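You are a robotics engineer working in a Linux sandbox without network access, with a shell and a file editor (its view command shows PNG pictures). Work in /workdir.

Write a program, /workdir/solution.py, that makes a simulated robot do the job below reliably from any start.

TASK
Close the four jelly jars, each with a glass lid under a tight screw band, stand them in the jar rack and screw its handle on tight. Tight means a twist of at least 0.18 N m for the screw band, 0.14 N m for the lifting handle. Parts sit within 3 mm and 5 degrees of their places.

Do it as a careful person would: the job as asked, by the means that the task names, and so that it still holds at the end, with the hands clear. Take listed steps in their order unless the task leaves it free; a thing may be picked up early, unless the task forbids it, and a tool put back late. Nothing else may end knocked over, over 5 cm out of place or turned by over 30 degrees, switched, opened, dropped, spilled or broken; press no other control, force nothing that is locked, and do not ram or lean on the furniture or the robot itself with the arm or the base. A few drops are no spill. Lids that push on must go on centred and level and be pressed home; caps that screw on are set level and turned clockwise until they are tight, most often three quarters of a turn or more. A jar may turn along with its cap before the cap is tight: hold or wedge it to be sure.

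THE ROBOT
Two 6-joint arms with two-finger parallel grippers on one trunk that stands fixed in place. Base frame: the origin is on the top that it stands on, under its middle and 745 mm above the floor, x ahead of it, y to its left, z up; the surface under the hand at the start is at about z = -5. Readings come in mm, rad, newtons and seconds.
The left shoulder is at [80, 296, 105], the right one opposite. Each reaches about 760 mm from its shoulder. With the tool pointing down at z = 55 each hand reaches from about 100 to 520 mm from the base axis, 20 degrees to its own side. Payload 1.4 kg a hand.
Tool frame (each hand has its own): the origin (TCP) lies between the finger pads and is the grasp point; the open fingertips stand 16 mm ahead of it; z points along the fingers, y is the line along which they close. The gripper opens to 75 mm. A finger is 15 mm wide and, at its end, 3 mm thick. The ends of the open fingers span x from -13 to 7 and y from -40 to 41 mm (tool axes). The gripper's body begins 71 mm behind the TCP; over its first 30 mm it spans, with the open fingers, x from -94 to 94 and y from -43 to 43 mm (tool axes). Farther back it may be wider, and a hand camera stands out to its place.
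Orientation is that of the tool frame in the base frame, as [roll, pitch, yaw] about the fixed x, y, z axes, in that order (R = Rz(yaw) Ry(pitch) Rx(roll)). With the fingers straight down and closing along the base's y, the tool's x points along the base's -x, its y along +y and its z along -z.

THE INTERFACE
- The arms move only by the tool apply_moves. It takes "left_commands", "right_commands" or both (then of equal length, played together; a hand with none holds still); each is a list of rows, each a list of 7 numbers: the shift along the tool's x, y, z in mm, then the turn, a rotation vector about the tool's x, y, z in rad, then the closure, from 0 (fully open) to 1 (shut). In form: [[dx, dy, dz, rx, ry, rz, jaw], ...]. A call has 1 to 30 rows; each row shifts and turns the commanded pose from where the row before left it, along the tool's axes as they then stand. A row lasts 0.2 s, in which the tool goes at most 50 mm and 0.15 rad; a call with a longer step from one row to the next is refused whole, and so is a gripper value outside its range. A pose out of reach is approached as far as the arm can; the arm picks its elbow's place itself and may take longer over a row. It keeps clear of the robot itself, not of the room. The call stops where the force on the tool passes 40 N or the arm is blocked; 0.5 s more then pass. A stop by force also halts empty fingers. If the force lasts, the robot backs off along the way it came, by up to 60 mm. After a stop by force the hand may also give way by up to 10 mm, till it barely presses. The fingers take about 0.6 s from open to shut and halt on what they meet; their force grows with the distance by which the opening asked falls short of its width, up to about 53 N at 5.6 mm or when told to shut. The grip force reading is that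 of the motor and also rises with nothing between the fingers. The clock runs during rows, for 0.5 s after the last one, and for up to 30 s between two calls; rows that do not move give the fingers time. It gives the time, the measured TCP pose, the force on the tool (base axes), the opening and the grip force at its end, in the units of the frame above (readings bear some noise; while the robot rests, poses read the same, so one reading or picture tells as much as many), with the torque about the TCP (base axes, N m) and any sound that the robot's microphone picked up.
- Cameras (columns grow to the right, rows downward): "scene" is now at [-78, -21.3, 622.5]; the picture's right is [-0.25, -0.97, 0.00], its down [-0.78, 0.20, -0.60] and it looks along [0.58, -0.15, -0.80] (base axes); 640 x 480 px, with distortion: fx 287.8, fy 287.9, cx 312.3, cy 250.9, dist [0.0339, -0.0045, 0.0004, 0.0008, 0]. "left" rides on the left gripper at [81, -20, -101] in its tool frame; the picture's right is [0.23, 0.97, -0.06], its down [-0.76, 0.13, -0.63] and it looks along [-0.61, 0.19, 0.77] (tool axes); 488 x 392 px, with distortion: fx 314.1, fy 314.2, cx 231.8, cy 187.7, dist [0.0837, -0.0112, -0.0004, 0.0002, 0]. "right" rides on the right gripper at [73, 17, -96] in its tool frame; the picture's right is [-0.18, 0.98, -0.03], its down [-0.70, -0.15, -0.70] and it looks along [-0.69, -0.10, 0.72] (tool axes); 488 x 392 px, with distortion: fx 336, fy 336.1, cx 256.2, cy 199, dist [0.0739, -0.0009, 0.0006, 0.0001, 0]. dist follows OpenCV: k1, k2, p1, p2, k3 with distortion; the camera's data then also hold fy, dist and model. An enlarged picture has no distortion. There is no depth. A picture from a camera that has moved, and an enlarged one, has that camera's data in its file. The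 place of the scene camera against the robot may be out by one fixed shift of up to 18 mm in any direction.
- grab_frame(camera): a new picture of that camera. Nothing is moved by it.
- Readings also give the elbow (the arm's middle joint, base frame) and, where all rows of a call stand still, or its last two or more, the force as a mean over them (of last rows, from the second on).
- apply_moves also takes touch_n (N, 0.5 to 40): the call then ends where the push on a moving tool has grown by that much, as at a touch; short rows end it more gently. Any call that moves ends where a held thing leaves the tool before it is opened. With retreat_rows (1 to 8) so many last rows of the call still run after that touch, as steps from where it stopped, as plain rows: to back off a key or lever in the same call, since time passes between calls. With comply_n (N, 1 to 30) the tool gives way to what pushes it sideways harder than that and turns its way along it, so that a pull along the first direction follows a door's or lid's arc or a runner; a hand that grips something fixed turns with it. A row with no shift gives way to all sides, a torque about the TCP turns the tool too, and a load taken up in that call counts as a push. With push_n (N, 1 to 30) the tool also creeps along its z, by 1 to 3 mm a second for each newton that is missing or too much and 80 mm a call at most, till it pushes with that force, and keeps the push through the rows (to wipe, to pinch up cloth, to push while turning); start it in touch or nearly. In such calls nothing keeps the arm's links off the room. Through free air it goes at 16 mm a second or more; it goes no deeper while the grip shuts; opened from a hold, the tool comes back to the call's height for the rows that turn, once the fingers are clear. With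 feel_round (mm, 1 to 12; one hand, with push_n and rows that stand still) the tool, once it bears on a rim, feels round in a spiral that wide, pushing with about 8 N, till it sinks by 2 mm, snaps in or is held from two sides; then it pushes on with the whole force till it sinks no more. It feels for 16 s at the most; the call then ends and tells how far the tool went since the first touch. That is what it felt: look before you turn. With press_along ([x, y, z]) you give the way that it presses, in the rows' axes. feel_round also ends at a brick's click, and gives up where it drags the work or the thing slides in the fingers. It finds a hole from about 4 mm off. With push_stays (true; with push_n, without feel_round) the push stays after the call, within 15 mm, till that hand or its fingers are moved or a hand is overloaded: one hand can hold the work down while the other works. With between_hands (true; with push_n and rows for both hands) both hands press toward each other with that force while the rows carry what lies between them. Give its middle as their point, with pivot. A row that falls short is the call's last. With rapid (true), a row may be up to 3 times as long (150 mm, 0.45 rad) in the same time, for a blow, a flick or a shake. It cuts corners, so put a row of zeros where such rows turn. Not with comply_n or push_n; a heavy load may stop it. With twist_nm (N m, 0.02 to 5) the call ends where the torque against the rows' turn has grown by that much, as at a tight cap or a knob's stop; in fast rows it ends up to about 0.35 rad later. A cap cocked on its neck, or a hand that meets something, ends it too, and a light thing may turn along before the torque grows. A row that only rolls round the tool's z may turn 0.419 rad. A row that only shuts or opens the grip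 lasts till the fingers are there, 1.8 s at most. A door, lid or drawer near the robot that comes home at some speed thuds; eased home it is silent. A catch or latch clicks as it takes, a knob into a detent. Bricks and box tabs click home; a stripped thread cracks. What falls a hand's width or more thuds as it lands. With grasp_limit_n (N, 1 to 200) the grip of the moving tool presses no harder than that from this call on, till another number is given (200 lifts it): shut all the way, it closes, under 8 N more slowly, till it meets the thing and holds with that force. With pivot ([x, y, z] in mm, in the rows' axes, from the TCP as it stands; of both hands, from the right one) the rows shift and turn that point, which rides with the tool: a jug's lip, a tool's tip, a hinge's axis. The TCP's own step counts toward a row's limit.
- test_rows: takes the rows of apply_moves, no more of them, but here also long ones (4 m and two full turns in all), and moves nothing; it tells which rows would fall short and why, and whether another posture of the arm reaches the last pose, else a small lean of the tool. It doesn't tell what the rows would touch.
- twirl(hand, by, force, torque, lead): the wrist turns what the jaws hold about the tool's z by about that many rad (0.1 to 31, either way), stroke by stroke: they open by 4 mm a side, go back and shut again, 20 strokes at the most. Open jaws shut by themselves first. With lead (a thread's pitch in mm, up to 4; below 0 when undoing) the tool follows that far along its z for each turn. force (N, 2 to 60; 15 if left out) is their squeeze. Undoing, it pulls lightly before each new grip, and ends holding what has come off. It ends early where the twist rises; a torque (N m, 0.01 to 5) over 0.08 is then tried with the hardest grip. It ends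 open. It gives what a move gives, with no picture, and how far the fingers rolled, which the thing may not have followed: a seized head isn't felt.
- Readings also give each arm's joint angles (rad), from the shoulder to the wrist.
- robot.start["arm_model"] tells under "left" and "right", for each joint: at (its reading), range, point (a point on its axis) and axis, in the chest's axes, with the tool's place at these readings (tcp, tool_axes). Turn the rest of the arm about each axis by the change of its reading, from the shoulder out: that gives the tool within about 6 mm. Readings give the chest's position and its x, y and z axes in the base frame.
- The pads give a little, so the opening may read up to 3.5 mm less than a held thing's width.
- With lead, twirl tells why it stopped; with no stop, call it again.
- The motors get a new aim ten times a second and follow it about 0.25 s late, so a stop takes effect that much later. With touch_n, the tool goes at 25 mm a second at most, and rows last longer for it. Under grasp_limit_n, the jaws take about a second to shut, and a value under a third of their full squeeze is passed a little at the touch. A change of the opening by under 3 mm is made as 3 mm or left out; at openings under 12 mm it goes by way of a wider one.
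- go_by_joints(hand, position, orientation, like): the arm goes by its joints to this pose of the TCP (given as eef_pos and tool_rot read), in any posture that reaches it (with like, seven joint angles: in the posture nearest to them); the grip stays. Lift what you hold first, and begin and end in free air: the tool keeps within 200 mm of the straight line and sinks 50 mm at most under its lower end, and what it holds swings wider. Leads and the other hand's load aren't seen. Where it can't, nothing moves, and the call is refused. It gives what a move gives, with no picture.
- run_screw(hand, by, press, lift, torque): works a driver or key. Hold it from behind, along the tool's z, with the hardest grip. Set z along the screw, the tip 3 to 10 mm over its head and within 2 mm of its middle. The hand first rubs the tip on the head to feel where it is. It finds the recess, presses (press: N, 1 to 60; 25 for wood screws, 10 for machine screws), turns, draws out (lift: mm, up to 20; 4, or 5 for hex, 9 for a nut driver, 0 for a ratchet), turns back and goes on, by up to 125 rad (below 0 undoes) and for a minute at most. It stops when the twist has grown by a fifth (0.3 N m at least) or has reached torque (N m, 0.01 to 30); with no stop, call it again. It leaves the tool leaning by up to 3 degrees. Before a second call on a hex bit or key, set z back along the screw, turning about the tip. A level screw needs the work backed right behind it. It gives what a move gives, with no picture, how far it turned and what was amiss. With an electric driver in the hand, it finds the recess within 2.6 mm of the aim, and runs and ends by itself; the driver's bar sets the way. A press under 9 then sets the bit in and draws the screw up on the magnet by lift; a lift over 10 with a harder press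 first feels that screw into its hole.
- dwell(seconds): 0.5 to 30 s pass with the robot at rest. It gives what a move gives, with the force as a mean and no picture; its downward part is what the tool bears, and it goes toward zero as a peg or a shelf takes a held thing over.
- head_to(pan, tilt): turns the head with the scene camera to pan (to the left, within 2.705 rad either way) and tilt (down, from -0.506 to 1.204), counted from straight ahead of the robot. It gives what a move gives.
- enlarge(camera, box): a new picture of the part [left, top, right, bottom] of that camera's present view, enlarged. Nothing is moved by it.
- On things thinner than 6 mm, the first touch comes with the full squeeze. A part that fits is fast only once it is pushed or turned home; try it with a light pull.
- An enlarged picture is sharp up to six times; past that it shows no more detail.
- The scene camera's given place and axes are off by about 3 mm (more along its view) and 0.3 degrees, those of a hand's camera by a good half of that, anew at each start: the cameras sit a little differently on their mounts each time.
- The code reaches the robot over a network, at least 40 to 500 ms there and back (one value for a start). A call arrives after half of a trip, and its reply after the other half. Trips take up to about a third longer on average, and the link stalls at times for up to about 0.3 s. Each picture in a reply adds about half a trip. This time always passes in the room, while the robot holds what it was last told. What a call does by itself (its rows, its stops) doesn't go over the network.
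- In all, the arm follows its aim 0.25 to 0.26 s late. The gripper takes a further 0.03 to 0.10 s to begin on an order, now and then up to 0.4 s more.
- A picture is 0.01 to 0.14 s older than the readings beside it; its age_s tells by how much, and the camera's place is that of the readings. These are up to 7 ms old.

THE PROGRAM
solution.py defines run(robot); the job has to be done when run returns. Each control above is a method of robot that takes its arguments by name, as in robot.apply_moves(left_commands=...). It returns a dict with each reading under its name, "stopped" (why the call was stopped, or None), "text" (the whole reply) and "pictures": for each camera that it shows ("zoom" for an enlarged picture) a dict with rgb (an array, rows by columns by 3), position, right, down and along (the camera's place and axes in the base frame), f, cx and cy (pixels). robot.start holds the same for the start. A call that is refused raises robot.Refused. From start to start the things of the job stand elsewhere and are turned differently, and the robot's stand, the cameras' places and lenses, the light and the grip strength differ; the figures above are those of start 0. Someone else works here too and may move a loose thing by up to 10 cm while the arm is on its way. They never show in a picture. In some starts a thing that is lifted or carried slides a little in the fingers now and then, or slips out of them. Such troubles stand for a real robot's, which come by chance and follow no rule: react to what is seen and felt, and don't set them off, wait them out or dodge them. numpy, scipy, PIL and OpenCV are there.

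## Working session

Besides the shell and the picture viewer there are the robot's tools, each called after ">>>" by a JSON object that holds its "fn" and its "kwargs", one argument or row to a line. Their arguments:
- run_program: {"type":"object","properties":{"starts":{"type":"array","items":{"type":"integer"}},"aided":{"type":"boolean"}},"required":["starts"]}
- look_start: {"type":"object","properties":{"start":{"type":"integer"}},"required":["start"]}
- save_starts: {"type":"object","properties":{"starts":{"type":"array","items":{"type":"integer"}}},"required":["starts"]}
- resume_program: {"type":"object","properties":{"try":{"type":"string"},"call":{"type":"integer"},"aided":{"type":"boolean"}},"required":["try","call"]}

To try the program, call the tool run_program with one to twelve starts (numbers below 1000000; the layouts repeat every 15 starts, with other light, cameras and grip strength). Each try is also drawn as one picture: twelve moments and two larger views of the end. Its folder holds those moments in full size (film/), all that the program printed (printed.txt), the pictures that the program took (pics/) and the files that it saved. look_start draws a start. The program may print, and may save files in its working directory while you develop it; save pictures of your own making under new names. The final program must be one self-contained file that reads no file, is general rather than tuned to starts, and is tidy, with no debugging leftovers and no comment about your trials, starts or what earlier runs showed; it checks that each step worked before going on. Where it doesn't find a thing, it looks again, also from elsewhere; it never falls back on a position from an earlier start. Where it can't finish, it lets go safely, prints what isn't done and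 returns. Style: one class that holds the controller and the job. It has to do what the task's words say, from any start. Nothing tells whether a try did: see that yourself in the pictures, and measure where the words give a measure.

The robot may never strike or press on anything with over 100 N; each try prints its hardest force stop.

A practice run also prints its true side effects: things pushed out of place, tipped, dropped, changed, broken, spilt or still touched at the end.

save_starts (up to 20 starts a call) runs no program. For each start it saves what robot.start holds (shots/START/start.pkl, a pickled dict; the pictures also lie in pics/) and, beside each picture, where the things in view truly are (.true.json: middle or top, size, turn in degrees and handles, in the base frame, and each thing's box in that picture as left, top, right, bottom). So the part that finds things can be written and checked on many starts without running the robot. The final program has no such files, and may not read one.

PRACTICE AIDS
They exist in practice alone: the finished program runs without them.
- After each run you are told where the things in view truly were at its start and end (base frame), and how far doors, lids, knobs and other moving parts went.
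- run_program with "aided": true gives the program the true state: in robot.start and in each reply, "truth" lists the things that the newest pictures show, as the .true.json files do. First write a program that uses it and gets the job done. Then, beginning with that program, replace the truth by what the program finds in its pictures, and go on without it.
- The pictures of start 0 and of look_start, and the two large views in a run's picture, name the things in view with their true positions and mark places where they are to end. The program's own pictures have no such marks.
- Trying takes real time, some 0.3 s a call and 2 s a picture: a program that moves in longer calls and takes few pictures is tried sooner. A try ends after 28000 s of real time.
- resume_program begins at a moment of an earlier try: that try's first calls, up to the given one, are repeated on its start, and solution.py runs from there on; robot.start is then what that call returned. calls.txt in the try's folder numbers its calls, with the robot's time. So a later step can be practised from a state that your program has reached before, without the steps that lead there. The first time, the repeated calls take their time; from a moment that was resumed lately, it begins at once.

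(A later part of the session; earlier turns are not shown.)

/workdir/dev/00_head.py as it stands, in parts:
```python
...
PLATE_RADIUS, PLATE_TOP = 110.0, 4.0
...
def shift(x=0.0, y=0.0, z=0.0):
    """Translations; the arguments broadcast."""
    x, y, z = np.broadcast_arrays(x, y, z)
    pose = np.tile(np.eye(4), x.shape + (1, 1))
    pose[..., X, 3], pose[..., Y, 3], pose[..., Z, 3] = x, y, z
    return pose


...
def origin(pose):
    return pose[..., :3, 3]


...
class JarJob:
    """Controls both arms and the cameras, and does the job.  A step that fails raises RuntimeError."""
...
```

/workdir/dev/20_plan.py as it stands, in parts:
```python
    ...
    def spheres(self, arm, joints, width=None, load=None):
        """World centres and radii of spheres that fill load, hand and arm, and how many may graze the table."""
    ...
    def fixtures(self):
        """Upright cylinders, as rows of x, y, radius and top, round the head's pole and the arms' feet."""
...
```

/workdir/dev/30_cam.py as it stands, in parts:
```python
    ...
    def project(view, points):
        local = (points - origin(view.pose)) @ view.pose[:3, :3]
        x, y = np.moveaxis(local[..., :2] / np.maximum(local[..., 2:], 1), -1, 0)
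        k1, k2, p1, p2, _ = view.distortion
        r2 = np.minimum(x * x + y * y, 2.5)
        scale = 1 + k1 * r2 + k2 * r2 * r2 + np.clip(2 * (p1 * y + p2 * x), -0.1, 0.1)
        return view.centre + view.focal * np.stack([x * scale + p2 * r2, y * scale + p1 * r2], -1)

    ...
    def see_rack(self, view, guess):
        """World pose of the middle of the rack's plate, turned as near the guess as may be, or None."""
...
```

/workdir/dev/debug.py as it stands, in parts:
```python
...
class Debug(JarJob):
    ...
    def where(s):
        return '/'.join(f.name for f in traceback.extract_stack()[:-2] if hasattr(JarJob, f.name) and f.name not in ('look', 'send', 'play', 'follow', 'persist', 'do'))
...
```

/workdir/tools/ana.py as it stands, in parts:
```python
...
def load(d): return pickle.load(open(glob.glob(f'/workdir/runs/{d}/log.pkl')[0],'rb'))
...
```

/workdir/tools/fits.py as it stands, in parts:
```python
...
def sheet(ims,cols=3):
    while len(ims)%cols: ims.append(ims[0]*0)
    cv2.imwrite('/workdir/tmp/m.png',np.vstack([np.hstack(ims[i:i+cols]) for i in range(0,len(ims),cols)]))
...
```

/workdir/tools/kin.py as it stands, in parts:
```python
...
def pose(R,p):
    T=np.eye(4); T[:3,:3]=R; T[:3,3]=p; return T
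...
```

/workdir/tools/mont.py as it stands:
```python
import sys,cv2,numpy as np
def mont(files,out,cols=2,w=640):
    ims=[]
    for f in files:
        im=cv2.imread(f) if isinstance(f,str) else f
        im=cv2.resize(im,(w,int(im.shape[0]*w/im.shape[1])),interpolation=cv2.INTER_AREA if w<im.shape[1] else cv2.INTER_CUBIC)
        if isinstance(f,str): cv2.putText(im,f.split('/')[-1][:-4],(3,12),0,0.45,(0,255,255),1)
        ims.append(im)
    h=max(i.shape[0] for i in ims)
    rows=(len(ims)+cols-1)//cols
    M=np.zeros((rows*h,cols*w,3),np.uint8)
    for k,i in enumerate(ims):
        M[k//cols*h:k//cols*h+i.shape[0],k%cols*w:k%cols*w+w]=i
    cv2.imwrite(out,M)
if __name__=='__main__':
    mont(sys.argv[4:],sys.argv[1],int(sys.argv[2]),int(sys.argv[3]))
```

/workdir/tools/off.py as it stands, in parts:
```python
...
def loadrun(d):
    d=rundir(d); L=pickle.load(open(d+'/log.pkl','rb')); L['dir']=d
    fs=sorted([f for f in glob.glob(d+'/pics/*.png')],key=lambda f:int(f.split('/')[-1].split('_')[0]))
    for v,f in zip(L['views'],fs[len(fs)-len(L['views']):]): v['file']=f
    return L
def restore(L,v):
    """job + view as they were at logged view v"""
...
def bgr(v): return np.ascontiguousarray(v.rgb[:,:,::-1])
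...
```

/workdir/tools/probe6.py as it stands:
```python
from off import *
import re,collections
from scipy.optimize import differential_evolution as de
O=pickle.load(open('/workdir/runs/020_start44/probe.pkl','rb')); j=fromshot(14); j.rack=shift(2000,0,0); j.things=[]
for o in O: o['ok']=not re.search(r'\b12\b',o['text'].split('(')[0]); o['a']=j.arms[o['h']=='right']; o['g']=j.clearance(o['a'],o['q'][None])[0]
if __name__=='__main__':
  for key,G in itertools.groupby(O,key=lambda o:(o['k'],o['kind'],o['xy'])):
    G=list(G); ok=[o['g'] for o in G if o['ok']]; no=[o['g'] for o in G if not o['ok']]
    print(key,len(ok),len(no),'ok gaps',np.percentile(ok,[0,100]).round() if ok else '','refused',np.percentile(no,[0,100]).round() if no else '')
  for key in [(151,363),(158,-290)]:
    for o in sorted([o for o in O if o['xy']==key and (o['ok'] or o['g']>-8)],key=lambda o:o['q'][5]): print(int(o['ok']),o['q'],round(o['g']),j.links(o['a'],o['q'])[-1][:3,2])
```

```bash
cd /workdir; cat dev/40_find.py
```

```text
    # ---------------------------------------------------------------- finding things

    @staticmethod
    def middle(thing):
        return origin(thing.pose @ shift(z=thing.height / 2))

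    @staticmethod
    def upright(thing):
        return thing.pose[Z, Z] > 0.9

    @staticmethod
    def on_rack(thing):
        return thing.stage >= (THREADED if thing.kind == "handle" else RACKED)

    def known(self, kind=None):
        """The things, of one kind or all, that are neither lost nor in a hand."""
        return [thing for thing in self.things if kind in (None, thing.kind) and not thing.lost
                and not any(thing is arm.load for arm in self.arms)]

    def missing(self):
        return [thing for thing in self.things if thing.lost]

    def blank(self, view, mask, points, margin=0.0):
        """Strike the outline of a convex body out of a mask."""
        depths = moved(inv(view.pose), points)[:, Z]
        if (depths > 10).sum() > 2:
            pixels = np.clip(self.project(view, points[depths > 10]), -9000, 9000)
            outline = cv2.convexHull(pixels.round().astype(np.int32))
            cv2.fillConvexPoly(mask, outline, 0)
            cv2.polylines(mask, [outline], True, 0, 1 + int(2 * margin * view.focal[0] / max(depths.mean(), 80)))

    def hand_outline(self, view, arm, tool):
        """A mask that is 0 where a hand at that pose is in the way."""
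        mask = np.ones(view.rgb.shape[:2], np.float32)
        for side in (-1, 1):
            finger = [(x, side * (arm.width / 2 + y), z) for xs, ys, z in FINGER_SECTIONS for x in xs for y in ys]
            self.blank(view, mask, moved(tool, finger))
        self.blank(view, mask, moved(tool, list(itertools.product((-95, 10), (-62, 62), (-100, -58)))))
        return mask

    def unhidden(self, view):
        """A mask that is 0 where the robot is in the way."""
        mask = np.minimum(*(self.hand_outline(view, arm, self.tool(arm)) for arm in self.arms))
        for x, y, radius, top in self.fixtures():
            self.blank(view, mask, rims((radius, 0), (radius, top)) + (x, y, 0))
        for arm in self.arms:
            centres, radii, _ = self.spheres(arm, self.joints(arm), load=(None, None))
            self.blank(view, mask, np.vstack([self.base(arm) + (15, 0, 0) + 42 * BALL, centres[-1] + 46 * BALL]))
            for centre, radius in zip(centres, radii):
                if radius >= 20 and norm(centre - origin(view.pose)) > 170:
                    self.blank(view, mask, centre + 1.15 * radius * BALL)
        return mask

    def colours(self, view):
        """Masks of the table and of grey, pale, gold and red things, judged against the table's green."""
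        logs = self.log_colours(view)
        name = view.arm.name if view.arm else "scene"
        if name not in self.table_colours:
            greenness = logs[..., 1] - np.maximum(logs[..., 0], logs @ np.float32([0.5, 0, 0.5]))
            self.table_colours[name] = np.median(logs[greenness > np.percentile(greenness, 80)], axis=0)
        logs = logs - self.table_colours[name]
        red, blue, light = logs[..., 0] - logs[..., 1], logs[..., 2] - logs[..., 1], logs.mean(2)
        glare = (view.rgb[..., 1] > 248) & (light < 0.25)
        tinted = (0.6 * red + 0.4 * blue > 0.085) & ~glare
        masks = {"table": ~tinted & (np.abs(red - blue) < 0.3) & (light > (-1.2 if view.arm else -0.55)),
                 "grey": tinted & (red < 0.48) & (blue > -0.08),
                 "red": red > np.clip(0.5 - 0.4 * blue, 0.5, 0.72)}
        masks["gold"] = (blue < -0.2) & (red - blue > 0.42) & ~masks["red"]
        masks["pale"] = masks["grey"] & (light > -0.5)
        return {key: mask.astype(np.float32) for key, mask in masks.items()}

    def seen_share(self, view, mask, visible, pixels):
        """For each set of pixels, the share of its visible ones that lie on the mask, and the share visible."""
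        inside = ((pixels >= 0) & (pixels <= view.size - 1)).all(-1)
        columns, rows = np.moveaxis(np.clip(pixels.round(), 0, view.size - 1).astype(int), -1, 0)
        weights = visible[rows, columns] * inside
        return (mask[rows, columns] * weights).sum(-1) / np.maximum(weights.sum(-1), 1), weights.mean(-1)

    def table_map(self, views, colour):
        """For each cell of the table, the share of views that show that colour there; NaN if none shows the cell."""
        shares, counts = np.sum([self.seen_share(view, self.colours(view)[colour], view.visible,
                                                 self.project(view, CELLS[:, :, None])) for view in views], 0)
        return np.where(counts > 0, shares / np.maximum(counts, 1), np.nan)

    @staticmethod
    def disc(radius):
        ticks = np.arange(-int(radius / CELL), int(radius / CELL) + 1) * CELL
        return (np.hypot(*np.meshgrid(ticks, ticks)) <= radius).astype(np.uint8)

    def gaze_at_rack(self, guess):
        self.turn_head(np.arctan2(guess[Y, 3], guess[X, 3] + 80) / 2)
        return self.see_rack(self.look(None, origin(guess), 150), guess)

    def find_rack(self, views, heading=0.0):
        """World pose of the rack's plate as the head's camera sees it, or None."""
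        grey, table = (np.nan_to_num(self.table_map(views, colour), nan=0.4) for colour in ("grey", "table"))
        inner, outer = self.disc(100).astype(float), self.disc(140) - np.pad(self.disc(120), int(20 / CELL)) * 1.0
        score = cv2.filter2D(grey, -1, inner / inner.sum()) * cv2.filter2D(table, -1, outer / outer.sum())
        for _ in range(3):
            place = CELLS[np.unravel_index(np.argmax(score), score.shape)] + (0, 0, PLATE_TOP)
            seen = self.gaze_at_rack(shift_to(place) @ turn(Z, heading))
            if seen is not None:
                return seen
            score[apart(CELLS, place) < 100] = 0
        return None

    def follow_rack(self):
        """See whether the rack has been moved, and if so note its new place and that of all that is on it."""
        seen = self.gaze_at_rack(self.rack)
        if seen is None:
            seen = self.find_rack([self.turn_head(pan) for pan in HEAD_PANS], rotation_vector(self.rack)[Z])
        if seen is None:
            return False
        change, rim = levelled(seen, PLATE_TOP) @ inv(self.rack), moved(self.rack, circle(PLATE_RADIUS))
        if apart(moved(change, rim), rim).max() < 5:
            return False
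        self.rack = change @ self.rack
        for thing in filter(self.on_rack, self.known()):
            thing.pose = change @ thing.pose
        return True

    def map_table(self, views):
        """Note where the table is seen, and fence off whatever is large and not the table."""
        table = self.table_map(views, "table")
        foreign = (table < 0.22) & (apart(CELLS, origin(self.rack)) > 135)
        large = cv2.morphologyEx(foreign.astype(np.uint8), cv2.MORPH_OPEN, self.disc(65))
        large = cv2.morphologyEx(cv2.dilate(large, self.disc(60)) & foreign, cv2.MORPH_OPEN, self.disc(40))
        large = cv2.dilate(large, self.disc(20)) & foreign
        reach = np.minimum(*(apart(CELLS, self.base(arm)) for arm in self.arms))
        self.searchable = (cv2.erode(large, self.disc(CELL)) == 0) & (CELLS[..., X] > -60) & (reach < 720)
        closed = cv2.morphologyEx((table >= 0.4).astype(np.uint8), cv2.MORPH_CLOSE, self.disc(70))
        self.on_table = cv2.erode(closed & ~large, self.disc(60)) > 0
        large[(CELLS[..., X] < 150) | (reach < 260)] = 0
        edge = large > cv2.erode(large, self.disc(CELL))
        edge[::8, ::8] |= large[::8, ::8] > 0
        posts = CELLS[edge & (reach < 820)]
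        posts = posts[np.unique(posts[:, :2] // 40, axis=0, return_index=True)[1], :2]
        self.clutter = np.column_stack([posts, np.tile((30, CLUTTER_HEIGHT), (len(posts), 1))])

    def likely_poses(self, view, masks, visible, thing):
        """A few poses, the best first, at which a patch of the thing's colour and outline stands out."""
        colour, least = HUES[thing.kind] if thing.stage < BANDED else ("gold", 0.1)
        image = 0.3 * masks[colour] + 0.7 * (1 - masks["table"])
        bodies = [body[::9] for body, _ in self.edges(thing)]
        solid, depths = (bodies[:1], [0.9, 0.75]) if thing.kind == "band" else (bodies, [0.85, 0.3, 0.65])
        cores = [body.mean(0) + np.resize(depths, (len(body), 1)) * (body - body.mean(0)) for body in solid]
        outward = circle(1, count=16)[:, :2]
        places = CELLS[self.searchable & (apart(CELLS, origin(self.rack)) > PLATE_RADIUS)]
        probes = self.project(view, places[:, None] + (0, 0, thing.height / 2) + BALL * thing.radius * 0.7)
        coloured, seen = self.seen_share(view, masks[colour], visible, probes)
        thirds = [(x * CELL / 3, y * CELL / 3, 0) for x in (-1, 0, 1) for y in (-1, 0, 1)]
        places = (places[coloured * seen > min(least / 2, 0.2)][:400, None] + thirds).reshape(-1, 3)
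        found = []
        may_lie = thing.pose is not None and thing.stage not in (LIDDED, BANDED)
        for rest in RESTS[thing.kind][:None if may_lie else 1] * (len(places) > 0):
            poses = shift_to(places)[:, None] @ turn(Z, round_angles(1 if abs(rest[Z, Z]) > 0.9 else 20)) @ rest
            poses = poses.reshape(-1, 4, 4)
            pixels = self.project(view, moved(poses, np.vstack(cores)))
            within, seen = self.seen_share(view, image, visible, pixels)
            coloured, _ = self.seen_share(view, masks[colour], visible, pixels[:, :len(cores[0])])
            good = (within > 0.55) & (seen > 0.6) & (coloured > least)
            poses, within, seen = poses[good], within[good], seen[good]
            pixels = self.project(view, moved(poses, np.vstack(bodies)))
            margins = 7 * view.focal[0] / moved(inv(view.pose), origin(poses))[:, Z]
            pixels = np.take_along_axis(pixels, np.argmax(pixels @ outward.T, axis=1)[..., None], axis=1)
            around, seen_around = self.seen_share(view, image, visible, pixels + margins[:, None, None] * outward)
            scores = within - around - 0.3 * (2 - seen - seen_around)
            for _ in range(3):
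                if scores.max(initial=0) > 0.5:
                    found.append((scores.max(), poses[np.argmax(scores)]))
                    scores[apart(origin(poses), origin(found[-1][1])) < thing.radius] = 0
        return [pose for _, pose in sorted(found, key=lambda item: -item[0])[:4]]

    def identify(self, view, masks, visible, thing):
        """Look for a lost thing in a view.  Loose parts that a jar turns out to have shed count as lost."""
        loose = thing.kind == "jar" and thing.stage < TIGHT
        stages = [OPEN] if thing.kind == "handle" else range(thing.stage, -1, -1) if loose else [thing.stage]
        for stage in stages:
            trial = SimpleNamespace(**vars(thing))
            self.set_stage(trial, stage)
            for guess in self.likely_poses(view, masks, visible, trial):
                pose, score = self.measure(view.arm, trial, guess)
                if score > GOOD_FIT:
                    self.things += [self.new_thing(kind) for kind in COVERS[stage:thing.stage] if loose]
                    self.set_stage(thing, stage)
                    thing.pose, thing.lost = pose, False
                    return

    def take_stock(self, view):
        """Note which things a fresh view shows to be gone, and find in it those that are lost.
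        Returns whether all that it shows is still where it was."""
        masks, visible = self.colours(view), view.visible.copy()

        def gone(points):
            bare, seen = self.seen_share(view, masks["table"], view.visible, self.project(view, points))
            return bool(seen > 0.6 and bare > 0.5)

        before = [(thing, origin(thing.pose)) for thing in self.known() if not self.on_rack(thing)]
        for thing, _ in before:
            thing.lost = gone(moved(thing.pose, self.thing_spheres(thing)[:, :3] * (1.15, 1.15, 1)))
        self.blank(view, visible, moved(self.rack, rims((PLATE_RADIUS, 0), (PLATE_RADIUS, 12))), 3)
        for thing in self.known():
            self.blank(view, visible, moved(thing.pose, self.hull(thing)), 3)
        absent = set()
        for thing in self.missing():
            if (thing.kind, thing.stage) not in absent:
                self.identify(view, masks, visible, thing)
            if thing.lost:
                absent.add((thing.kind, thing.stage))
            else:
                self.blank(view, visible, moved(thing.pose, self.hull(thing)), 3)
        rack_stays = not any(map(gone, moved(self.rack, circle(PLATE_RADIUS - 20)).reshape(6, -1, 3)))
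        return rack_stays and not any(thing.lost or apart(origin(thing.pose), place) > 20 for thing, place in before)

    def search(self):
        """Look for the lost things: with the head, then with the hands wherever the head sees no bare table."""
        views = []
        for pan in HEAD_PANS:
            if not self.missing():
                return
            for arm in self.arms:
                self.park(arm)
            views.append(self.turn_head(pan))
            self.take_stock(views[-1])
        reaches = np.array([apart(CELLS, self.base(arm)) for arm in self.arms])
        table = self.table_map(views, "table")
        doubt = self.searchable * (CELLS[..., X] > 0) * ~(table > 0.3) * np.where(self.on_table, 1.0, 0.3)
        for _ in range(20):
            for x, y, radius, _ in self.obstacles():
                doubt[apart(CELLS, (x, y)) < radius + CELL] = 0
            room = cv2.filter2D(doubt, -1, self.disc(35) / self.disc(35).sum())
            if not self.missing() or room.max() < 0.1:
                break
            cell = np.unravel_index(np.argmax(room), room.shape)
            doubt[apart(CELLS, CELLS[cell]) < 50] = 0
            arm = self.arms[np.argmin(reaches[:, cell[0], cell[1]])]
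            joints, merit = self.viewpoints(arm, CELLS[cell], (250, 480), 25)
            if len(joints):
                self.park(self.other(arm))
                self.travel(arm, joints[np.argmax(merit)])
                view = self.look(arm)
                self.take_stock(view)
                bare = (self.table_map([view], "table") > 0.3).astype(np.uint8)
                doubt[cv2.erode(bare, self.disc(CELL)) > 0] = 0
        if self.missing():
            raise RuntimeError(f"a {self.missing()[0].kind} is nowhere to be seen")

    def survey(self):
        """Fold the arms out of the way, find the rack and the loose things, and map the table."""
        early_views = [self.turn_head(pan) for pan in HEAD_PANS[1:]]
        for arm in self.arms:
            start = self.joints(arm)
            raised = np.append(start[0], PARKED[1:])
            self.follow(arm, [np.linspace(start, raised, 41), np.linspace(raised, PARKED, 41)], 0.88)
        for aside in (0, 0.25, -0.25):
            views = [self.turn_head(pan + aside) for pan in HEAD_PANS]
            seen = self.find_rack(views)
            if seen is not None:
                break
        else:
            raise RuntimeError("the rack is nowhere to be seen")
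        self.scene_lift = PLATE_TOP - seen[Z, 3]
        self.rack = levelled(seen, PLATE_TOP)
        for view in views + early_views:
            view.pose = shift(z=self.scene_lift) @ view.given
        self.map_table(views + early_views)
        for pan in HEAD_PANS:
            if self.missing():
                self.take_stock(self.turn_head(pan))
        for thing in self.known():
            self.clutter = self.clutter[apart(self.clutter, self.middle(thing)) > 75]
```

```bash
cd /workdir; cat dev/debug.py tools/off.py tools/fits.py tools/mv.py tools/ed.py tools/build.sh
```

```text
import pickle, time, traceback, copy, sys
np.set_printoptions(precision=1, suppress=True, linewidth=220)
class Spy:
    def __init__(s, robot):
        s.r = robot; s.start = robot.start; s.Refused = robot.Refused; s.n = 0; s.t = robot.start.get('t', 0); s.truth = robot.start.get('truth', [])
        s.out = open('log.txt', 'w'); s.t0 = time.time(); s.most = 6
    def say(s, *a):
        print(f'[{s.n} {s.t:.0f}]', *a, file=s.out, flush=True)
    def __getattr__(s, name):
        def f(**k):
            r = getattr(s.r, name)(**k); s.n += 1; s.t = r.get('t', s.t)
            if r.get('pictures'): s.truth = r.get('truth', [])
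            x = [l for l in r['text'].split('\n') if any(w in l.lower() for w in ('sound', 'stopp', 'short', 'reach', 'thud', 'crack', 'click', 'left the', 'heard'))]
            if x: s.say('!!', x)
            return r
        return f
class Debug(JarJob):
    def __init__(s, robot, resume=None):
        s.spy = Spy(robot); s.say = s.spy.say; s.views = []; s.moves = []; s.marks = {}
        if resume: s.robot = s.spy; s.reading = robot.start; s.random = np.random.default_rng(0); s.spy.n = resume[1]; s.resume(*resume)
        else: super().__init__(s.spy)
    def where(s):
        return '/'.join(f.name for f in traceback.extract_stack()[:-2] if hasattr(JarJob, f.name) and f.name not in ('look', 'send', 'play', 'follow', 'persist', 'do'))
    def look(s, arm=None, point=None, radius=None):
        v = super().look(arm, point, radius)
        d = {k: x for k, x in vars(v).items() if k not in ('rgb', 'arm', 'visible')}
        s.views.append(copy.deepcopy(dict(d, n=s.spy.n, name=arm.name if arm else 'scene', where=s.where(), point=point, truth=s.spy.truth,
                        state=s.state())))
        return v
    def state(s):
        d = {k: v for k, v in vars(s).items() if k not in ('spy', 'say', 'views', 'moves', 'marks', 'robot', 'reading', 'lenses', 'random')}
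        d['reading'] = {k: v for k, v in s.reading.items() if k not in ('pictures', 'text', 'truth', 'arm_model')}
        return d
    def send(s, arm, steps, **k):
        c = arm.command; r = super().send(arm, steps, **k); R = s.reading; h = arm.name
        s.moves.append(dict(n=s.spy.n, t=R['t'], h=h, cmd=c, got=s.read_pose(h), qc=s.joints(arm, c), q=s.joints(arm), F=R[h + '_contact_force'], T=R[h + '_wrist_torque'], w=arm.width, where=s.where(), rows=len(steps)))
        return r
    def fit_arm(s, arm, sg):
        m = super().fit_arm(arm, sg)
        if len(sg) > 6: s.say('cal', arm.name, arm.offsets / DEG, s.base(arm) - origin(arm.given_foot), rotation_vector(arm.foot) / DEG, origin(arm.mount) - origin(arm.given_mount), m)
        return m
    def take_stock(s, view):
        a = [t.lost for t in s.things]; r = super().take_stock(view)
        ch = [f"{t.kind}{s.middle(t)}{'LOST' * t.lost}" for t, l in zip(s.things, a) if t.lost != l]
        if ch or not r: s.say('stock', r, *ch)
        return r
    def note(s, e):
        print(f'[{s.spy.n}]', str(e)[:60]); s.say('SETBACK', e, [f.name for f in traceback.extract_tb(e.__traceback__)][1:]); s.spy.setbacks = vars(s.spy).get('setbacks', 0) + 1
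        if s.spy.setbacks > s.spy.most: raise KeyError('enough')
    def follow_rack(s):
        b = origin(s.rack); r = super().follow_rack()
        if r: s.say('RACK MOVED', b, origin(s.rack))
        return r
    def gaze_at_rack(s, g):
        r = super().gaze_at_rack(g); s.say(' gaze', None if r is None else (origin(r), rotation_vector(r) / DEG)); return r
    def near(s, p, r=45):
        return ' '.join(f"{t['name'].split()[-1]}{[int(x) for x in t['centre']]}y{t['yaw']:.0f}t{t['tilt']}" for t in s.spy.truth if apart(t['centre'], p) < r)
    def fit(s, view, edges, guess, spreads, reach, visible):
        p, sc = super().fit(view, edges, guess, spreads, reach, visible); d = inv(guess) @ p; w = s.where().split('/')
        if sc <= max([f['score'] for f in s.views[-1].get('fits', [])], default=-1) + .03: return p, sc
        s.views[-1].setdefault('fits', []).append(dict(edges=[(b.astype(np.float16), m) for b, m in edges], guess=guess, spreads=spreads, reach=reach, visible=np.packbits(visible > 0), pose=p, score=sc))
        s.say(' fit', w[-3] if w[-2] == 'measure' else w[-2], origin(p), 'd', origin(d), rotation_vector(d) / DEG, f'{sc:.2f}', s.near(origin(p)))
        return p, sc
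    def plan_carry(s, *a, **k):
        t = time.process_time(); p = super().plan_carry(*a, **k)
        s.say('plan', s.where().replace('next_step/', '').replace('/plan_carry', ''), p and (p.arm.name, p.thing.kind, origin(p.thing.pose).round(), origin(p.goal).round(), 'tilt', round(np.arccos(-p.grip[Z, Z]) / DEG), 'cost', round(float(p.cost), 1)), f'{time.process_time() - t:.1f}s')
        return p
    def ft(s, arm): return f"F{np.array(s.reading[arm.name + '_contact_force'])} T{s.reading[arm.name + '_wrist_torque']} w{arm.width}"
    def press(s, arm, *a, **k):
        b = s.tool(arm) @ arm.load_pose; p = super().press(arm, *a, **k); s.say(' press', k, origin(b), '->', origin(p), s.ft(arm), s.reading['stopped']); return p
    def grasp(s, arm, *a, **k):
        try: super().grasp(arm, *a, **k)
        finally: s.say(' grasp', arm.name, s.ft(arm))
    def stroke(s, arm, axis, angle, *a, **k):
        r = super().stroke(arm, axis, angle, *a, **k)
        if angle > 0: s.say(' stroke', round(angle / DEG), round(r[0] / DEG), r[1], origin(s.tool(arm)), s.ft(arm), 'Tax %.2f' % (axis[:3, 2] @ s.reading[arm.name + '_wrist_torque']))
        return r
    def next_step(s):
        s.say('STEP'); s.marks[s.spy.n] = copy.deepcopy(s.state()); return super().next_step()
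    def resume(s, path, n):
        L = pickle.load(open(path, 'rb')); st = L['marks'][n]; st.pop('reading'); vars(s).update(st)
        s.lenses = {k: SimpleNamespace(**x, rgb=np.zeros((*x['size'][::-1], 3), np.uint8)) for k, x in L['lenses'].items()}
    def save(s):
        pickle.dump(dict(views=s.views, moves=s.moves, marks=s.marks, state=s.state(), lenses={k: {a: b for a, b in vars(v).items() if a not in ('rgb', 'arm', 'visible')} for k, v in s.lenses.items()}), open('log.pkl', 'wb'))
"""offline helpers: load the dev program as module M"""
import sys,glob,pickle,json,types,cv2,time,copy,os
import numpy as np
sys.path.insert(0,'/workdir/tools')
from mont import mont
src=''.join(open(f).read() for f in sorted(glob.glob('/workdir/dev/[0-9]*.py')))
open('/workdir/tmp/main_all.py','w').write(src)
exec(compile(src,'/workdir/tmp/main_all.py','exec'))
np.set_printoptions(precision=2,suppress=True,linewidth=220)
if os.path.exists('/workdir/tmp/m.png'): os.remove('/workdir/tmp/m.png')
def fromshot(s):
    st=pickle.load(open(f'/workdir/shots/{s}/start.pkl','rb'))
    return JarJob(SimpleNamespace(start=st))
def rundir(d): return sorted(glob.glob(f'/workdir/runs/{d}'))[-1]
def loadrun(d):
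    d=rundir(d); L=pickle.load(open(d+'/log.pkl','rb')); L['dir']=d
    fs=sorted([f for f in glob.glob(d+'/pics/*.png')],key=lambda f:int(f.split('/')[-1].split('_')[0]))
    for v,f in zip(L['views'],fs[len(fs)-len(L['views']):]): v['file']=f
    return L
def restore(L,v):
    """job + view as they were at logged view v"""
    j=JarJob.__new__(JarJob); vars(j).update(copy.deepcopy(v['state'])); j.random=np.random.default_rng(0)
    vars(j).setdefault('table_colours',{})
    for a in j.arms:
        if not hasattr(a,'foot'): a.given_foot=shift(60.,-300.*a.side,105.); a.foot=shift_to(a.base_shift)@a.given_foot
    for t in j.things: vars(t).setdefault('stage',0)
    w=SimpleNamespace(**{k:v[k] for k in ('size','given','pose','focal','centre','distortion')})
    w.rgb=cv2.imread(v['file'])[:,:,::-1].copy()
    w.arm={a.name:a for a in j.arms}.get(v['name'])
    if not hasattr(j,'scene_lift'): j.scene_lift=j.scene_shift[2]
    j.lenses={k:SimpleNamespace(**x,rgb=np.zeros((*x['size'][::-1],3),np.uint8)) for k,x in L['lenses'].items()}
    w.visible=j.unhidden(w)
    return j,w
def bgr(v): return np.ascontiguousarray(v.rgb[:,:,::-1])
def dots(j,v,im,P,c=(0,255,255),r=1):
    for u in j.project(v,np.asarray(P,float).reshape(-1,3)): cv2.circle(im,tuple(int(round(a)) for a in np.clip(u,-999,9999)),r,c,-1)
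def kindof(t): return t['name'].split()[-1]
"""fits.py run call[,call..] : draw the best logged fit of those pictures"""
from off import *
def drawfit(L,v,f=None,size=420):
    j,w=restore(L,v); f=f or max(v['fits'],key=lambda f:f['score']); im=bgr(w); vis=np.unpackbits(f['visible'])[:im.shape[0]*im.shape[1]].reshape(im.shape[:2]).astype(np.float32)
    im[vis==0]=im[vis==0]*.6+np.array((70,0,0)); E=[(b.astype(float),m) for b,m in f['edges']]
    try: dots(j,w,im,moved(f['pose'],j.outlines(w,vis,E,f['pose'])[0]),(0,255,255),2)
    except Exception as e: print(e)
    im=cv2.resize(im,(size,int(size*.8)),interpolation=cv2.INTER_AREA); cv2.putText(im,f"{L['dir'][-9:]} {v['n']} {f['score']:.2f}",(3,14),0,.5,(255,0,255),1); return im
def sheet(ims,cols=3):
    while len(ims)%cols: ims.append(ims[0]*0)
    cv2.imwrite('/workdir/tmp/m.png',np.vstack([np.hstack(ims[i:i+cols]) for i in range(0,len(ims),cols)]))
if __name__=='__main__':
    ims=[]
    for a in sys.argv[1:]:
        d,ns=a.split(':'); L=loadrun(d)
        for v in L['views']:
            if str(v['n']) in ns.split(','): ims.append(drawfit(L,v) if 'fits' in v else cv2.resize(cv2.imread(v['file']),(420,336),interpolation=cv2.INTER_AREA))
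    sheet(ims,min(3,len(ims)))
"""mv.py run first last : readings of moves"""
from off import *
L=loadrun(sys.argv[1]); j,_=restore(L,L['views'][-1]); np.set_printoptions(precision=1)
for m in L['moves']:
    if int(sys.argv[2])<=m['n']<=int(sys.argv[3]):
        a=j.arms[m['h']=='right']; T=j.links(a,m['q'])[-1]; print(m['n'],m['h'][0],m['where'][-24:],origin(T),'lag',origin(m['got'])-origin(m['cmd']),(m['q']-m['qc'])[3:]/DEG,'F',m['F'],'T',m['T'],m['w'],'z',T[:3,2].round(2).tolist())
import glob
def ed(old,new,n=1):
    fs=[f for f in glob.glob('/workdir/dev/[0-9]*.py')+['/workdir/dev/debug.py'] if old in open(f).read()]
    c=sum(open(f).read().count(old) for f in fs)
    if c!=n and n>0 or c==0: print('EDIT FAILED',c,repr(old[:70])); return
    for f in fs:
        s=open(f).read(); open(f,'w').write(s.replace(old,new))
def method(name,new):
    import re
    for f in glob.glob('/workdir/dev/[0-9]*.py'):
        s=open(f).read(); m=re.search(r'(    @staticmethod\n)?    def '+name+r'\(.*?\n(?=    @|    def |    # ---|\S|\Z)',s,re.S)
        if m: open(f,'w').write(s[:m.start()]+(new.strip('\n')+'\n\n' if new else '')+s[m.end():]); return
    print('NO METHOD',name)
#!/bin/bash
# build.sh [run file]  : practice build with logging;  build.sh final : the real thing
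cd /workdir
if [ "$1" = final ]; then cat dev/[0-9]*.py dev/final_run.py > solution.py; else cat dev/[0-9]*.py dev/debug.py dev/${1:-x_run}.py > solution.py; fi
python -m py_compile solution.py
```

```bash
cd /workdir/tools; python - <<'E'
from off import *
for d in ('021_start37','021_start35'):
    L=loadrun(d)
    print(d,[(v['n'],v['where'][-28:]) for v in L['views'] if 250<v['n']<300])
E
python mv.py 021_start35 293 311
```

```text
021_start37 [(255, 'ep/mount_handle/find_fitting'), (256, 'step/mount_handle/check_load')]
021_start35 []
```

```bash
cd /workdir/tools; python - <<'E'
from off import *
for d in ('021_start37','021_start35'):
    L=loadrun(d)
    print(d,len(L['views']),len(L['moves']),[(v['n'],v['where'][-28:]) for v in L['views'][-3:]])
E
ls -la ../runs/021_start35 ../runs/021_start37; tail -5 ../runs/021_start35/printed.txt; ls ../runs/021_start35/pics | tail -30 | tr '\n' ' '
```

```text
021_start37 96 142 [(246, 'handle/pick/take_hold/locate'), (255, 'ep/mount_handle/find_fitting'), (256, 'step/mount_handle/check_load')]
021_start35 80 102 [(198, 'work/recover/turn_head'), (200, 'dle/take_hold/locate/measure'), (201, 'crew_handle/take_hold/locate')]
../runs/021_start35:
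total 7724
drwxr-xr-x  4 agent agent    4096 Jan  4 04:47 .
drwxr-xr-x 42 agent agent    4096 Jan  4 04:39 ..
-rw-r--r--  1 agent agent    4551 Jan  1  1970 calls.txt
drwxr-xr-x  2 agent agent    4096 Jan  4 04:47 film
-rw-r--r--  1 agent agent 1632372 Jan  1  1970 film.png
-rw-r--r--  1 agent agent 6145624 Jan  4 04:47 log.pkl
-rw-r--r--  1 agent agent    6403 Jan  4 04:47 log.txt
drwxr-xr-x  2 agent agent    4096 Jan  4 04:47 pics
-rw-r--r--  1 agent agent     186 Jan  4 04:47 printed.txt
-rw-r--r--  1 agent agent   88598 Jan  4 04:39 solution.py

../runs/021_start37:
total 9112
drwxr-xr-x  4 agent agent    4096 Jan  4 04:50 .
drwxr-xr-x 42 agent agent    4096 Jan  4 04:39 ..
-rw-r--r--  1 agent agent    5801 Jan  1  1970 calls.txt
drwxr-xr-x  2 agent agent    4096 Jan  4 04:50 film
-rw-r--r--  1 agent agent 1555004 Jan  1  1970 film.png
-rw-r--r--  1 agent agent 7632709 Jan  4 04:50 log.pkl
-rw-r--r--  1 agent agent    9613 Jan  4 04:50 log.txt
drwxr-xr-x  2 agent agent   12288 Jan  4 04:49 pics
-rw-r--r--  1 agent agent     221 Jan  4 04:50 printed.txt
-rw-r--r--  1 agent agent   88598 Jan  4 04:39 solution.py
[164] the right hand missed a handle
[186] the right hand missed a handle
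[208] the right hand missed a handle
ERR 'enough'
409.8 479.31360363960266
185_right.json 185_right.png 198_scene.json 198_scene.png 199_zoom.json 199_zoom.png 201_scene.json 201_scene.png 203_scene.json 203_scene.png 205_scene.json 205_scene.png 207_zoom.json 207_zoom.png 208_right.json 208_right.png 221_scene.json 221_scene.png 222_zoom.json 222_zoom.png 224_scene.json 224_scene.png 226_scene.json 226_scene.png 228_scene.json 228_scene.png 230_zoom.json 230_zoom.png 231_right.json 231_right.png 
```

```bash
cd /workdir/tools; python mv.py 021_start35 130 143; python fits.py 021_start37:140,141,217 021_start35:123,124,134; tail -3 ../runs/021_start35/calls.txt
```

```text
130 r _handle/seat/press/press [ 291.3 -228.6  165.8] lag [ -1.   -0.1 -13. ] [-3.4  0.   0. ] F [0.7, 0.4, 7.7] T [-0.02, 0.09, -0.01] 16.7 z [0.33, 0.06, -0.94]
131 r andle/let_go/set_fingers [ 290.9 -227.8  164.3] lag [-0.4  0.8 -1.5] [-0.1  0.2  0.2] F [0.8, 0.3, 0.8] T [-0.02, 0.03, 0.03] 74.6 z [0.33, 0.06, -0.94]
132 r t_handle/let_go/straight [ 279.2 -229.9  195.5] lag [ 0.1  0.  -2.7] [-0.6 -0.1 -0.2] F [-0.2, -1.0, -3.7] T [0.02, -0.05, 0.01] 74.6 z [0.33, 0.06, -0.94]
133 r /take_hold/locate/travel [ 288.5 -258.   190.4] lag [0.8 0.9 1.2] [0.1 0.5 0.6] F [3.0, 0.5, 2.7] T [0.05, -0.06, 0.06] 74.6 z [0.22, 0.31, -0.93]
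136 r _handle/take_hold/travel [ 286.5 -239.9  190. ] lag [-0.9 -0.  -0.2] [ 0.3 -0.2  0. ] F [1.6, -0.2, 0.8] T [0.05, -0.02, 0.02] 74.6 z [0.21, 0.32, -0.92]
137 r ake_hold/settle/straight [ 293.5 -228.5  155.3] lag [-1.9 -0.1 -1.6] [-0.2 -0.2 -0.1] F [2.6, -0.6, 1.9] T [0.06, 0.07, 0.02] 74.6 z [0.22, 0.32, -0.92]
138 r ake_hold/settle/straight [ 297.2 -227.6  158.9] lag [1.9 0.8 1.9] [ 0.3 -0.3  0.1] F [-3.0, 0.0, -2.6] T [0.05, -0.08, 0.01] 74.6 z [0.22, 0.32, -0.92]
139 r ake_hold/settle/straight [ 294.5 -228.9  157.8] lag [-0.8 -0.5  0.8] [ 0.1  0.1 -0.1] F [2.5, -1.0, 1.5] T [0.03, -0.05, 0.04] 74.6 z [0.22, 0.31, -0.92]
140 r ake_hold/settle/straight [ 295.1 -228.5  156.9] lag [-0.2 -0.1 -0.1] [-0.1  0.1 -0.1] F [-0.4, -0.3, 0.1] T [0.01, -0.03, -0.02] 74.6 z [0.22, 0.31, -0.92]
141 r /grasp/grasp/set_fingers [ 295.6 -230.5  156.7] lag [ 0.2 -2.1 -0.4] [-0.   0.9 -0.3] F [1.7, 1.8, 4.7] T [-0.83, -0.01, 0.02] 21.1 z [0.22, 0.3, -0.93]
142 r /grasp/grasp/set_fingers [ 296.1 -228.9  156. ] lag [ 0.7 -0.5 -1. ] [-0.   0.2 -0. ] F [-1.7, -0.2, -1.7] T [-0.02, -0.05, -0.04] 75.0 z [0.22, 0.31, -0.92]
143 l work/recover/set_fingers [355.5 286.1 482.1] lag [ 2.7  0.8 -3.1] [-0.5 -0.6  0.6] F [0.0, 0.8, 1.7] T [-0.01, 0.04, 0.01] 75.0 z [1.0, -0.0, 0.05]
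206 404.9 s apply_moves
207 408.1 s apply_moves
208 409.8 s apply_moves
```

View /workdir/tmp/m.png

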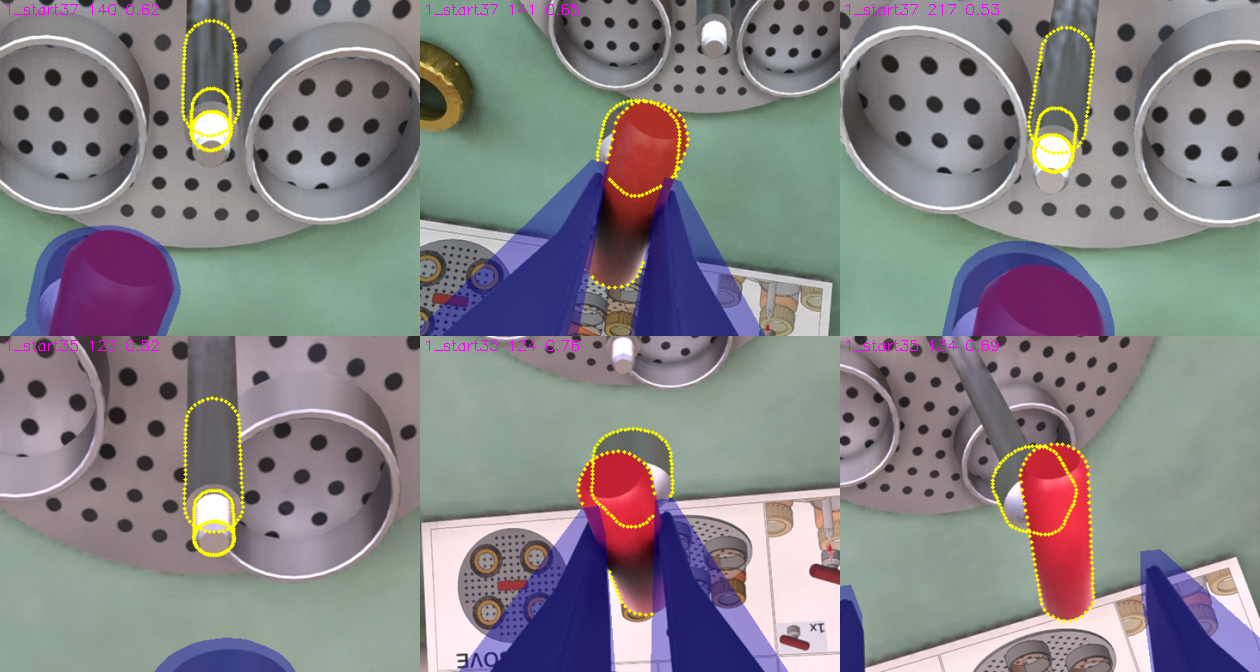

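```bash
cd /workdir/tools
python mv.py 021_start46 86 92; python - <<'E'
from off import *
L=loadrun('021_start46'); j,_=restore(L,L['views'][-1]); a=j.arms[1]
for m in L['moves']:
    if m['n'] in (90,91,108):
        print(m['n'],m['q']-a.offsets,m['qc']-a.offsets)
        for q in (m['q'],m['qc']):
            c,r,_=j.spheres(a,q,75)
            F=np.array(j.fixtures()); aside=np.hypot(c[:,None,0]-F[:,0],c[:,None,1]-F[:,1])-F[:,2]; ab=c[:,None,2]-F[:,3]
            g=np.where((aside>0)&(ab>0),np.hypot(aside,ab),np.maximum(aside,ab))-r[:,None]
            i,k=np.unravel_index(g.argmin(),g.shape); print('  gap',g.min(),i,len(r),c[i],r[i],F[k])
print(c[-13:],r[-13:])
E
cat probe8.py | head -40; cat ../dev/x_probe2.py; ls ../runs/021_start46/film
```

```text
86 l ck/take_hold/park/travel [355.7 288.4 492.7] lag [ 2.  -2.1  3.1] [0.7 0.8 0. ] F [1.2, -2.0, 2.9] T [0.0, -0.05, 0.01] 74.9 z [1.0, -0.0, 0.06]
87 r /take_hold/locate/travel [ 175.  -155.    63.2] lag [-2.1 -0.6 -1.5] [-0.1 -0.  -0. ] F [0.9, -1.1, 1.5] T [-0.06, 0.05, 0.07] 74.9 z [0.51, 0.3, -0.81]
90 r te/pick/take_hold/travel [ 181.9 -153.4   44.6] lag [ 1.2 -0.8  1.2] [0.5 0.2 0.1] F [-1.4, -0.8, -3.0] T [-0.03, -0.07, 0.0] 74.9 z [0.51, 0.28, -0.81]
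92 l work/recover/set_fingers [355.4 288.4 493. ] lag [ 1.7 -2.   3.4] [0.6 0.9 0. ] F [0.2, -0.1, 1.7] T [-0.04, 0.01, -0.02] 74.9 z [1.0, -0.0, 0.06]
90 [ 0.92 -0.63  2.65  0.6   1.8   0.29] [ 0.93 -0.63  2.66  0.59  1.79  0.29]
  gap 26.072996641735358 30 42 [  58.72 -203.78   80.48] 20.0 [  41.82 -303.43   55.    160.  ]
  gap 25.54544748906889 30 42 [  57.77 -204.16   78.91] 20.0 [  41.82 -303.43   55.    160.  ]
[[ 126.29 -182.77  204.57]
 [  57.77 -204.16   78.91]
 [ 103.87 -186.78  124.89]
 [  78.75 -191.89  107.27]
 [ 147.39 -154.51  227.37]
 [ 125.4  -183.29  251.4 ]
 [ 101.46 -214.82  266.01]
 [  -9.45 -360.47  357.69]
 [  20.34 -321.35  333.03]
 [  47.41 -285.8   310.6 ]
 [  74.48 -250.24  288.18]
 [ -25.45 -383.2   274.42]
 [ -46.84 -410.75  322.01]] [42. 20. 13. 13. 38. 42. 45. 42. 42. 42. 42. 42. 52.]
from probe6 import *
S=[(o['a'],o['q']) for o in O]; ok=np.array([o['ok'] for o in O])
T=np.array([j.links(a,q)[-1] for a,q in S]); C=np.array([j.spheres(a,q)[0][:39] for a,q in S]); r=j.spheres(*S[0])[1][:39]
SH=np.array([origin(j.links(a,q)[0]) for a,q in S])
def cyl(C,r,x,y,R,top):
    a=np.hypot(C[...,0]-x,abs(C[...,1])-y)-R; b=C[...,2]-top; return (np.where((a>0)&(b>0),np.hypot(a,b),np.maximum(a,b))-r).min(-1)
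g0=np.min([cyl(C,r,-22,0,34,250),cyl(C,r,0,0,58,48),cyl(C,r,65,300,55,160)]+[cyl(C,r,69+e,300+d,26,22) for d in(-88,-52,52,88) for e in (0,-33)],0)
def extra(p):
    E=moved(T,[(p[0],p[1],p[2]),(p[0],-p[1],p[2])]); return np.min([cyl(E,p[3],-22,0,34,250),cyl(E,p[3],0,0,58,48),cyl(E,p[3],p[4],300,p[5],160)],0)
def cost(p): g=np.minimum(g0+5,extra(p)); return np.log1p(np.exp(np.clip(np.where(ok,-g,g)/3,-9,6))).sum()
f=de(cost,[(-70,20),(0,70),(-110,0),(10,60),(50,90),(40,80)],seed=0,maxiter=150,tol=1e-3); print(f.x.round(),f.fun)
for g in (g0,np.minimum(g0,extra(f.x))):
    print([(lo,int((ok&m).sum()),int((~ok&m).sum())) for lo in range(-10,30,5) for m in [(g>=lo)&(g<lo+5)]])
    print([(key[0],round(max(g[i] for i in I)),int(ok[max(I,key=lambda i:g[i])])) for key,I in itertools.groupby(range(len(O)),key=lambda i:(O[i]['k'],O[i]['xy'])) for I in [list(I)]])
PLACES=[(1, 'lid', 170.0, -217.0, 138), (2, 'band', 102.0, 171.0, 136), (3, 'jar', 169.0, 197.0, 150), (4, 'lid', 145.0, -406.0, 136), (5, 'jar', 114.0, -51.0, 255), (5, 'band', 118.0, -432.0, 144), (6, 'band', 118.0, 49.0, 258), (7, 'band', 91.0, -74.0, 228), (8, 'jar', 213.0, 293.0, 153), (8, 'lid', 98.0, -16.0, 287), (8, 'lid', 158.0, -290.0, 99), (9, 'band', 17.0, -450.0, 156), (10, 'band', 82.0, 107.0, 194), (11, 'jar', 71.0, -105.0, 195), (12, 'jar', 140.0, 425.0, 148), (12, 'lid', 147.0, 234.0, 109), (13, 'jar', 43.0, -103.0, 198), (14, 'jar', 151.0, 363.0, 111), (14, 'band', 146.0, -240.0, 105)]
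import re
def run(robot):
    j=JarJob(robot); out=[]; j.rack=shift(2000,0,0); j.things=[]
    for arm in j.arms:
        start = j.joints(arm); raised = np.append(start[0], PARKED[1:])
        j.follow(arm, [np.linspace(start, raised, 41), np.linspace(raised, PARKED, 41)], 0.88)
    R=np.random.default_rng(1)
    for k,kind,x,y,r in PLACES:
        arm=j.arms[int(y<0)]; t=j.new_thing(kind); t.pose=shift(x,y,-4)
        P=(t.pose@HEADINGS[:,None]@j.grips(t,np.arange(-20,41,10)*DEG)).reshape(-1,4,4); Q=j.solve(arm,P); ok=np.isfinite(Q[:,0]); P,Q=P[ok],Q[ok]
        g=j.clearance(arm,Q); I=R.permutation(np.flatnonzero((g>-32)&(g<30)))[:90 if r<125 else 45]
        for i in I:
            path=np.linspace(j.joints(arm,arm.command),Q[i],13)[1:]; W=j.links(arm,path)[-1]; st=inv(np.concatenate([[arm.command],W[:-1]]))@W
            rows=[[*map(float,r),0.] for r in np.hstack([origin(st),rotation_vector(st)])]
            out.append(dict(k=k,kind=kind,xy=(x,y),h=arm.name,q=Q[i],text=robot.test_rows(**{arm.name+'_commands':rows})['text']))
    pickle.dump(out,open('probe.pkl','wb')); print(len(out))
00_0s.png
01_15s.png
02_22s.png
03_45s.png
04_74s.png
05_96s.png
06_139s.png
07_179s.png
08_194s.png
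09_217s.png
10_240s.png
11_257s.png
```

```bash
cd /workdir/tools; cat > rackviews.py <<'E'
from off import *
out=[]
for d in sorted(glob.glob('/workdir/runs/01[5678]_*')+glob.glob('/workdir/runs/021_*')):
    L=loadrun(d.split('/')[-1])
    for v in L['views']:
        if v['where'].endswith('calibrate') and v['name']!='scene':
            j,w=restore(L,v); p=j.see_rack(w,j.rack)
            if p is not None:
                w.arm=None; w.visible=w.visible.astype(np.uint8); out.append((d[-7:],v['n'],w,p@shift(z=-PLATE_TOP)))
pickle.dump(out,open('/workdir/tmp/rackviews.pkl','wb')); print(len(out))
E
time python rackviews.py; python - <<'E'
from off import *
from fits import sheet
V=pickle.load(open('/workdir/tmp/rackviews.pkl','rb')); j=JarJob.__new__(JarJob); ims=[]
seen=set()
V.sort(key=lambda v:norm(origin(v[2].pose)-origin(v[3]@shift(z=131))))
for d,n,w,p in V:
    c=origin(p@shift(z=124)); u=j.project(w,c); D=norm(origin(w.pose)-c); r=16*w.focal[0]/D
    if (u>r).all() and (u<w.size-r).all() and sum(x[0]==d for x in seen)<2:
        seen.add((d,n)); im=cv2.resize(cv2.getRectSubPix(bgr(w),(int(2*r),int(2*r)),tuple(map(float,u))),(150,150),interpolation=cv2.INTER_CUBIC)
        cv2.putText(im,f"{d[-2:]} {D:.0f} {np.degrees(np.arccos((w.pose[2,3]-c[2])/D)):.0f}",(2,12),0,.4,(255,0,255),1); ims.append(im)
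sheet(ims[:32],8)
E
```

```text
279
real	0m27.231s
user	0m22.955s
sys	0m4.049s
```

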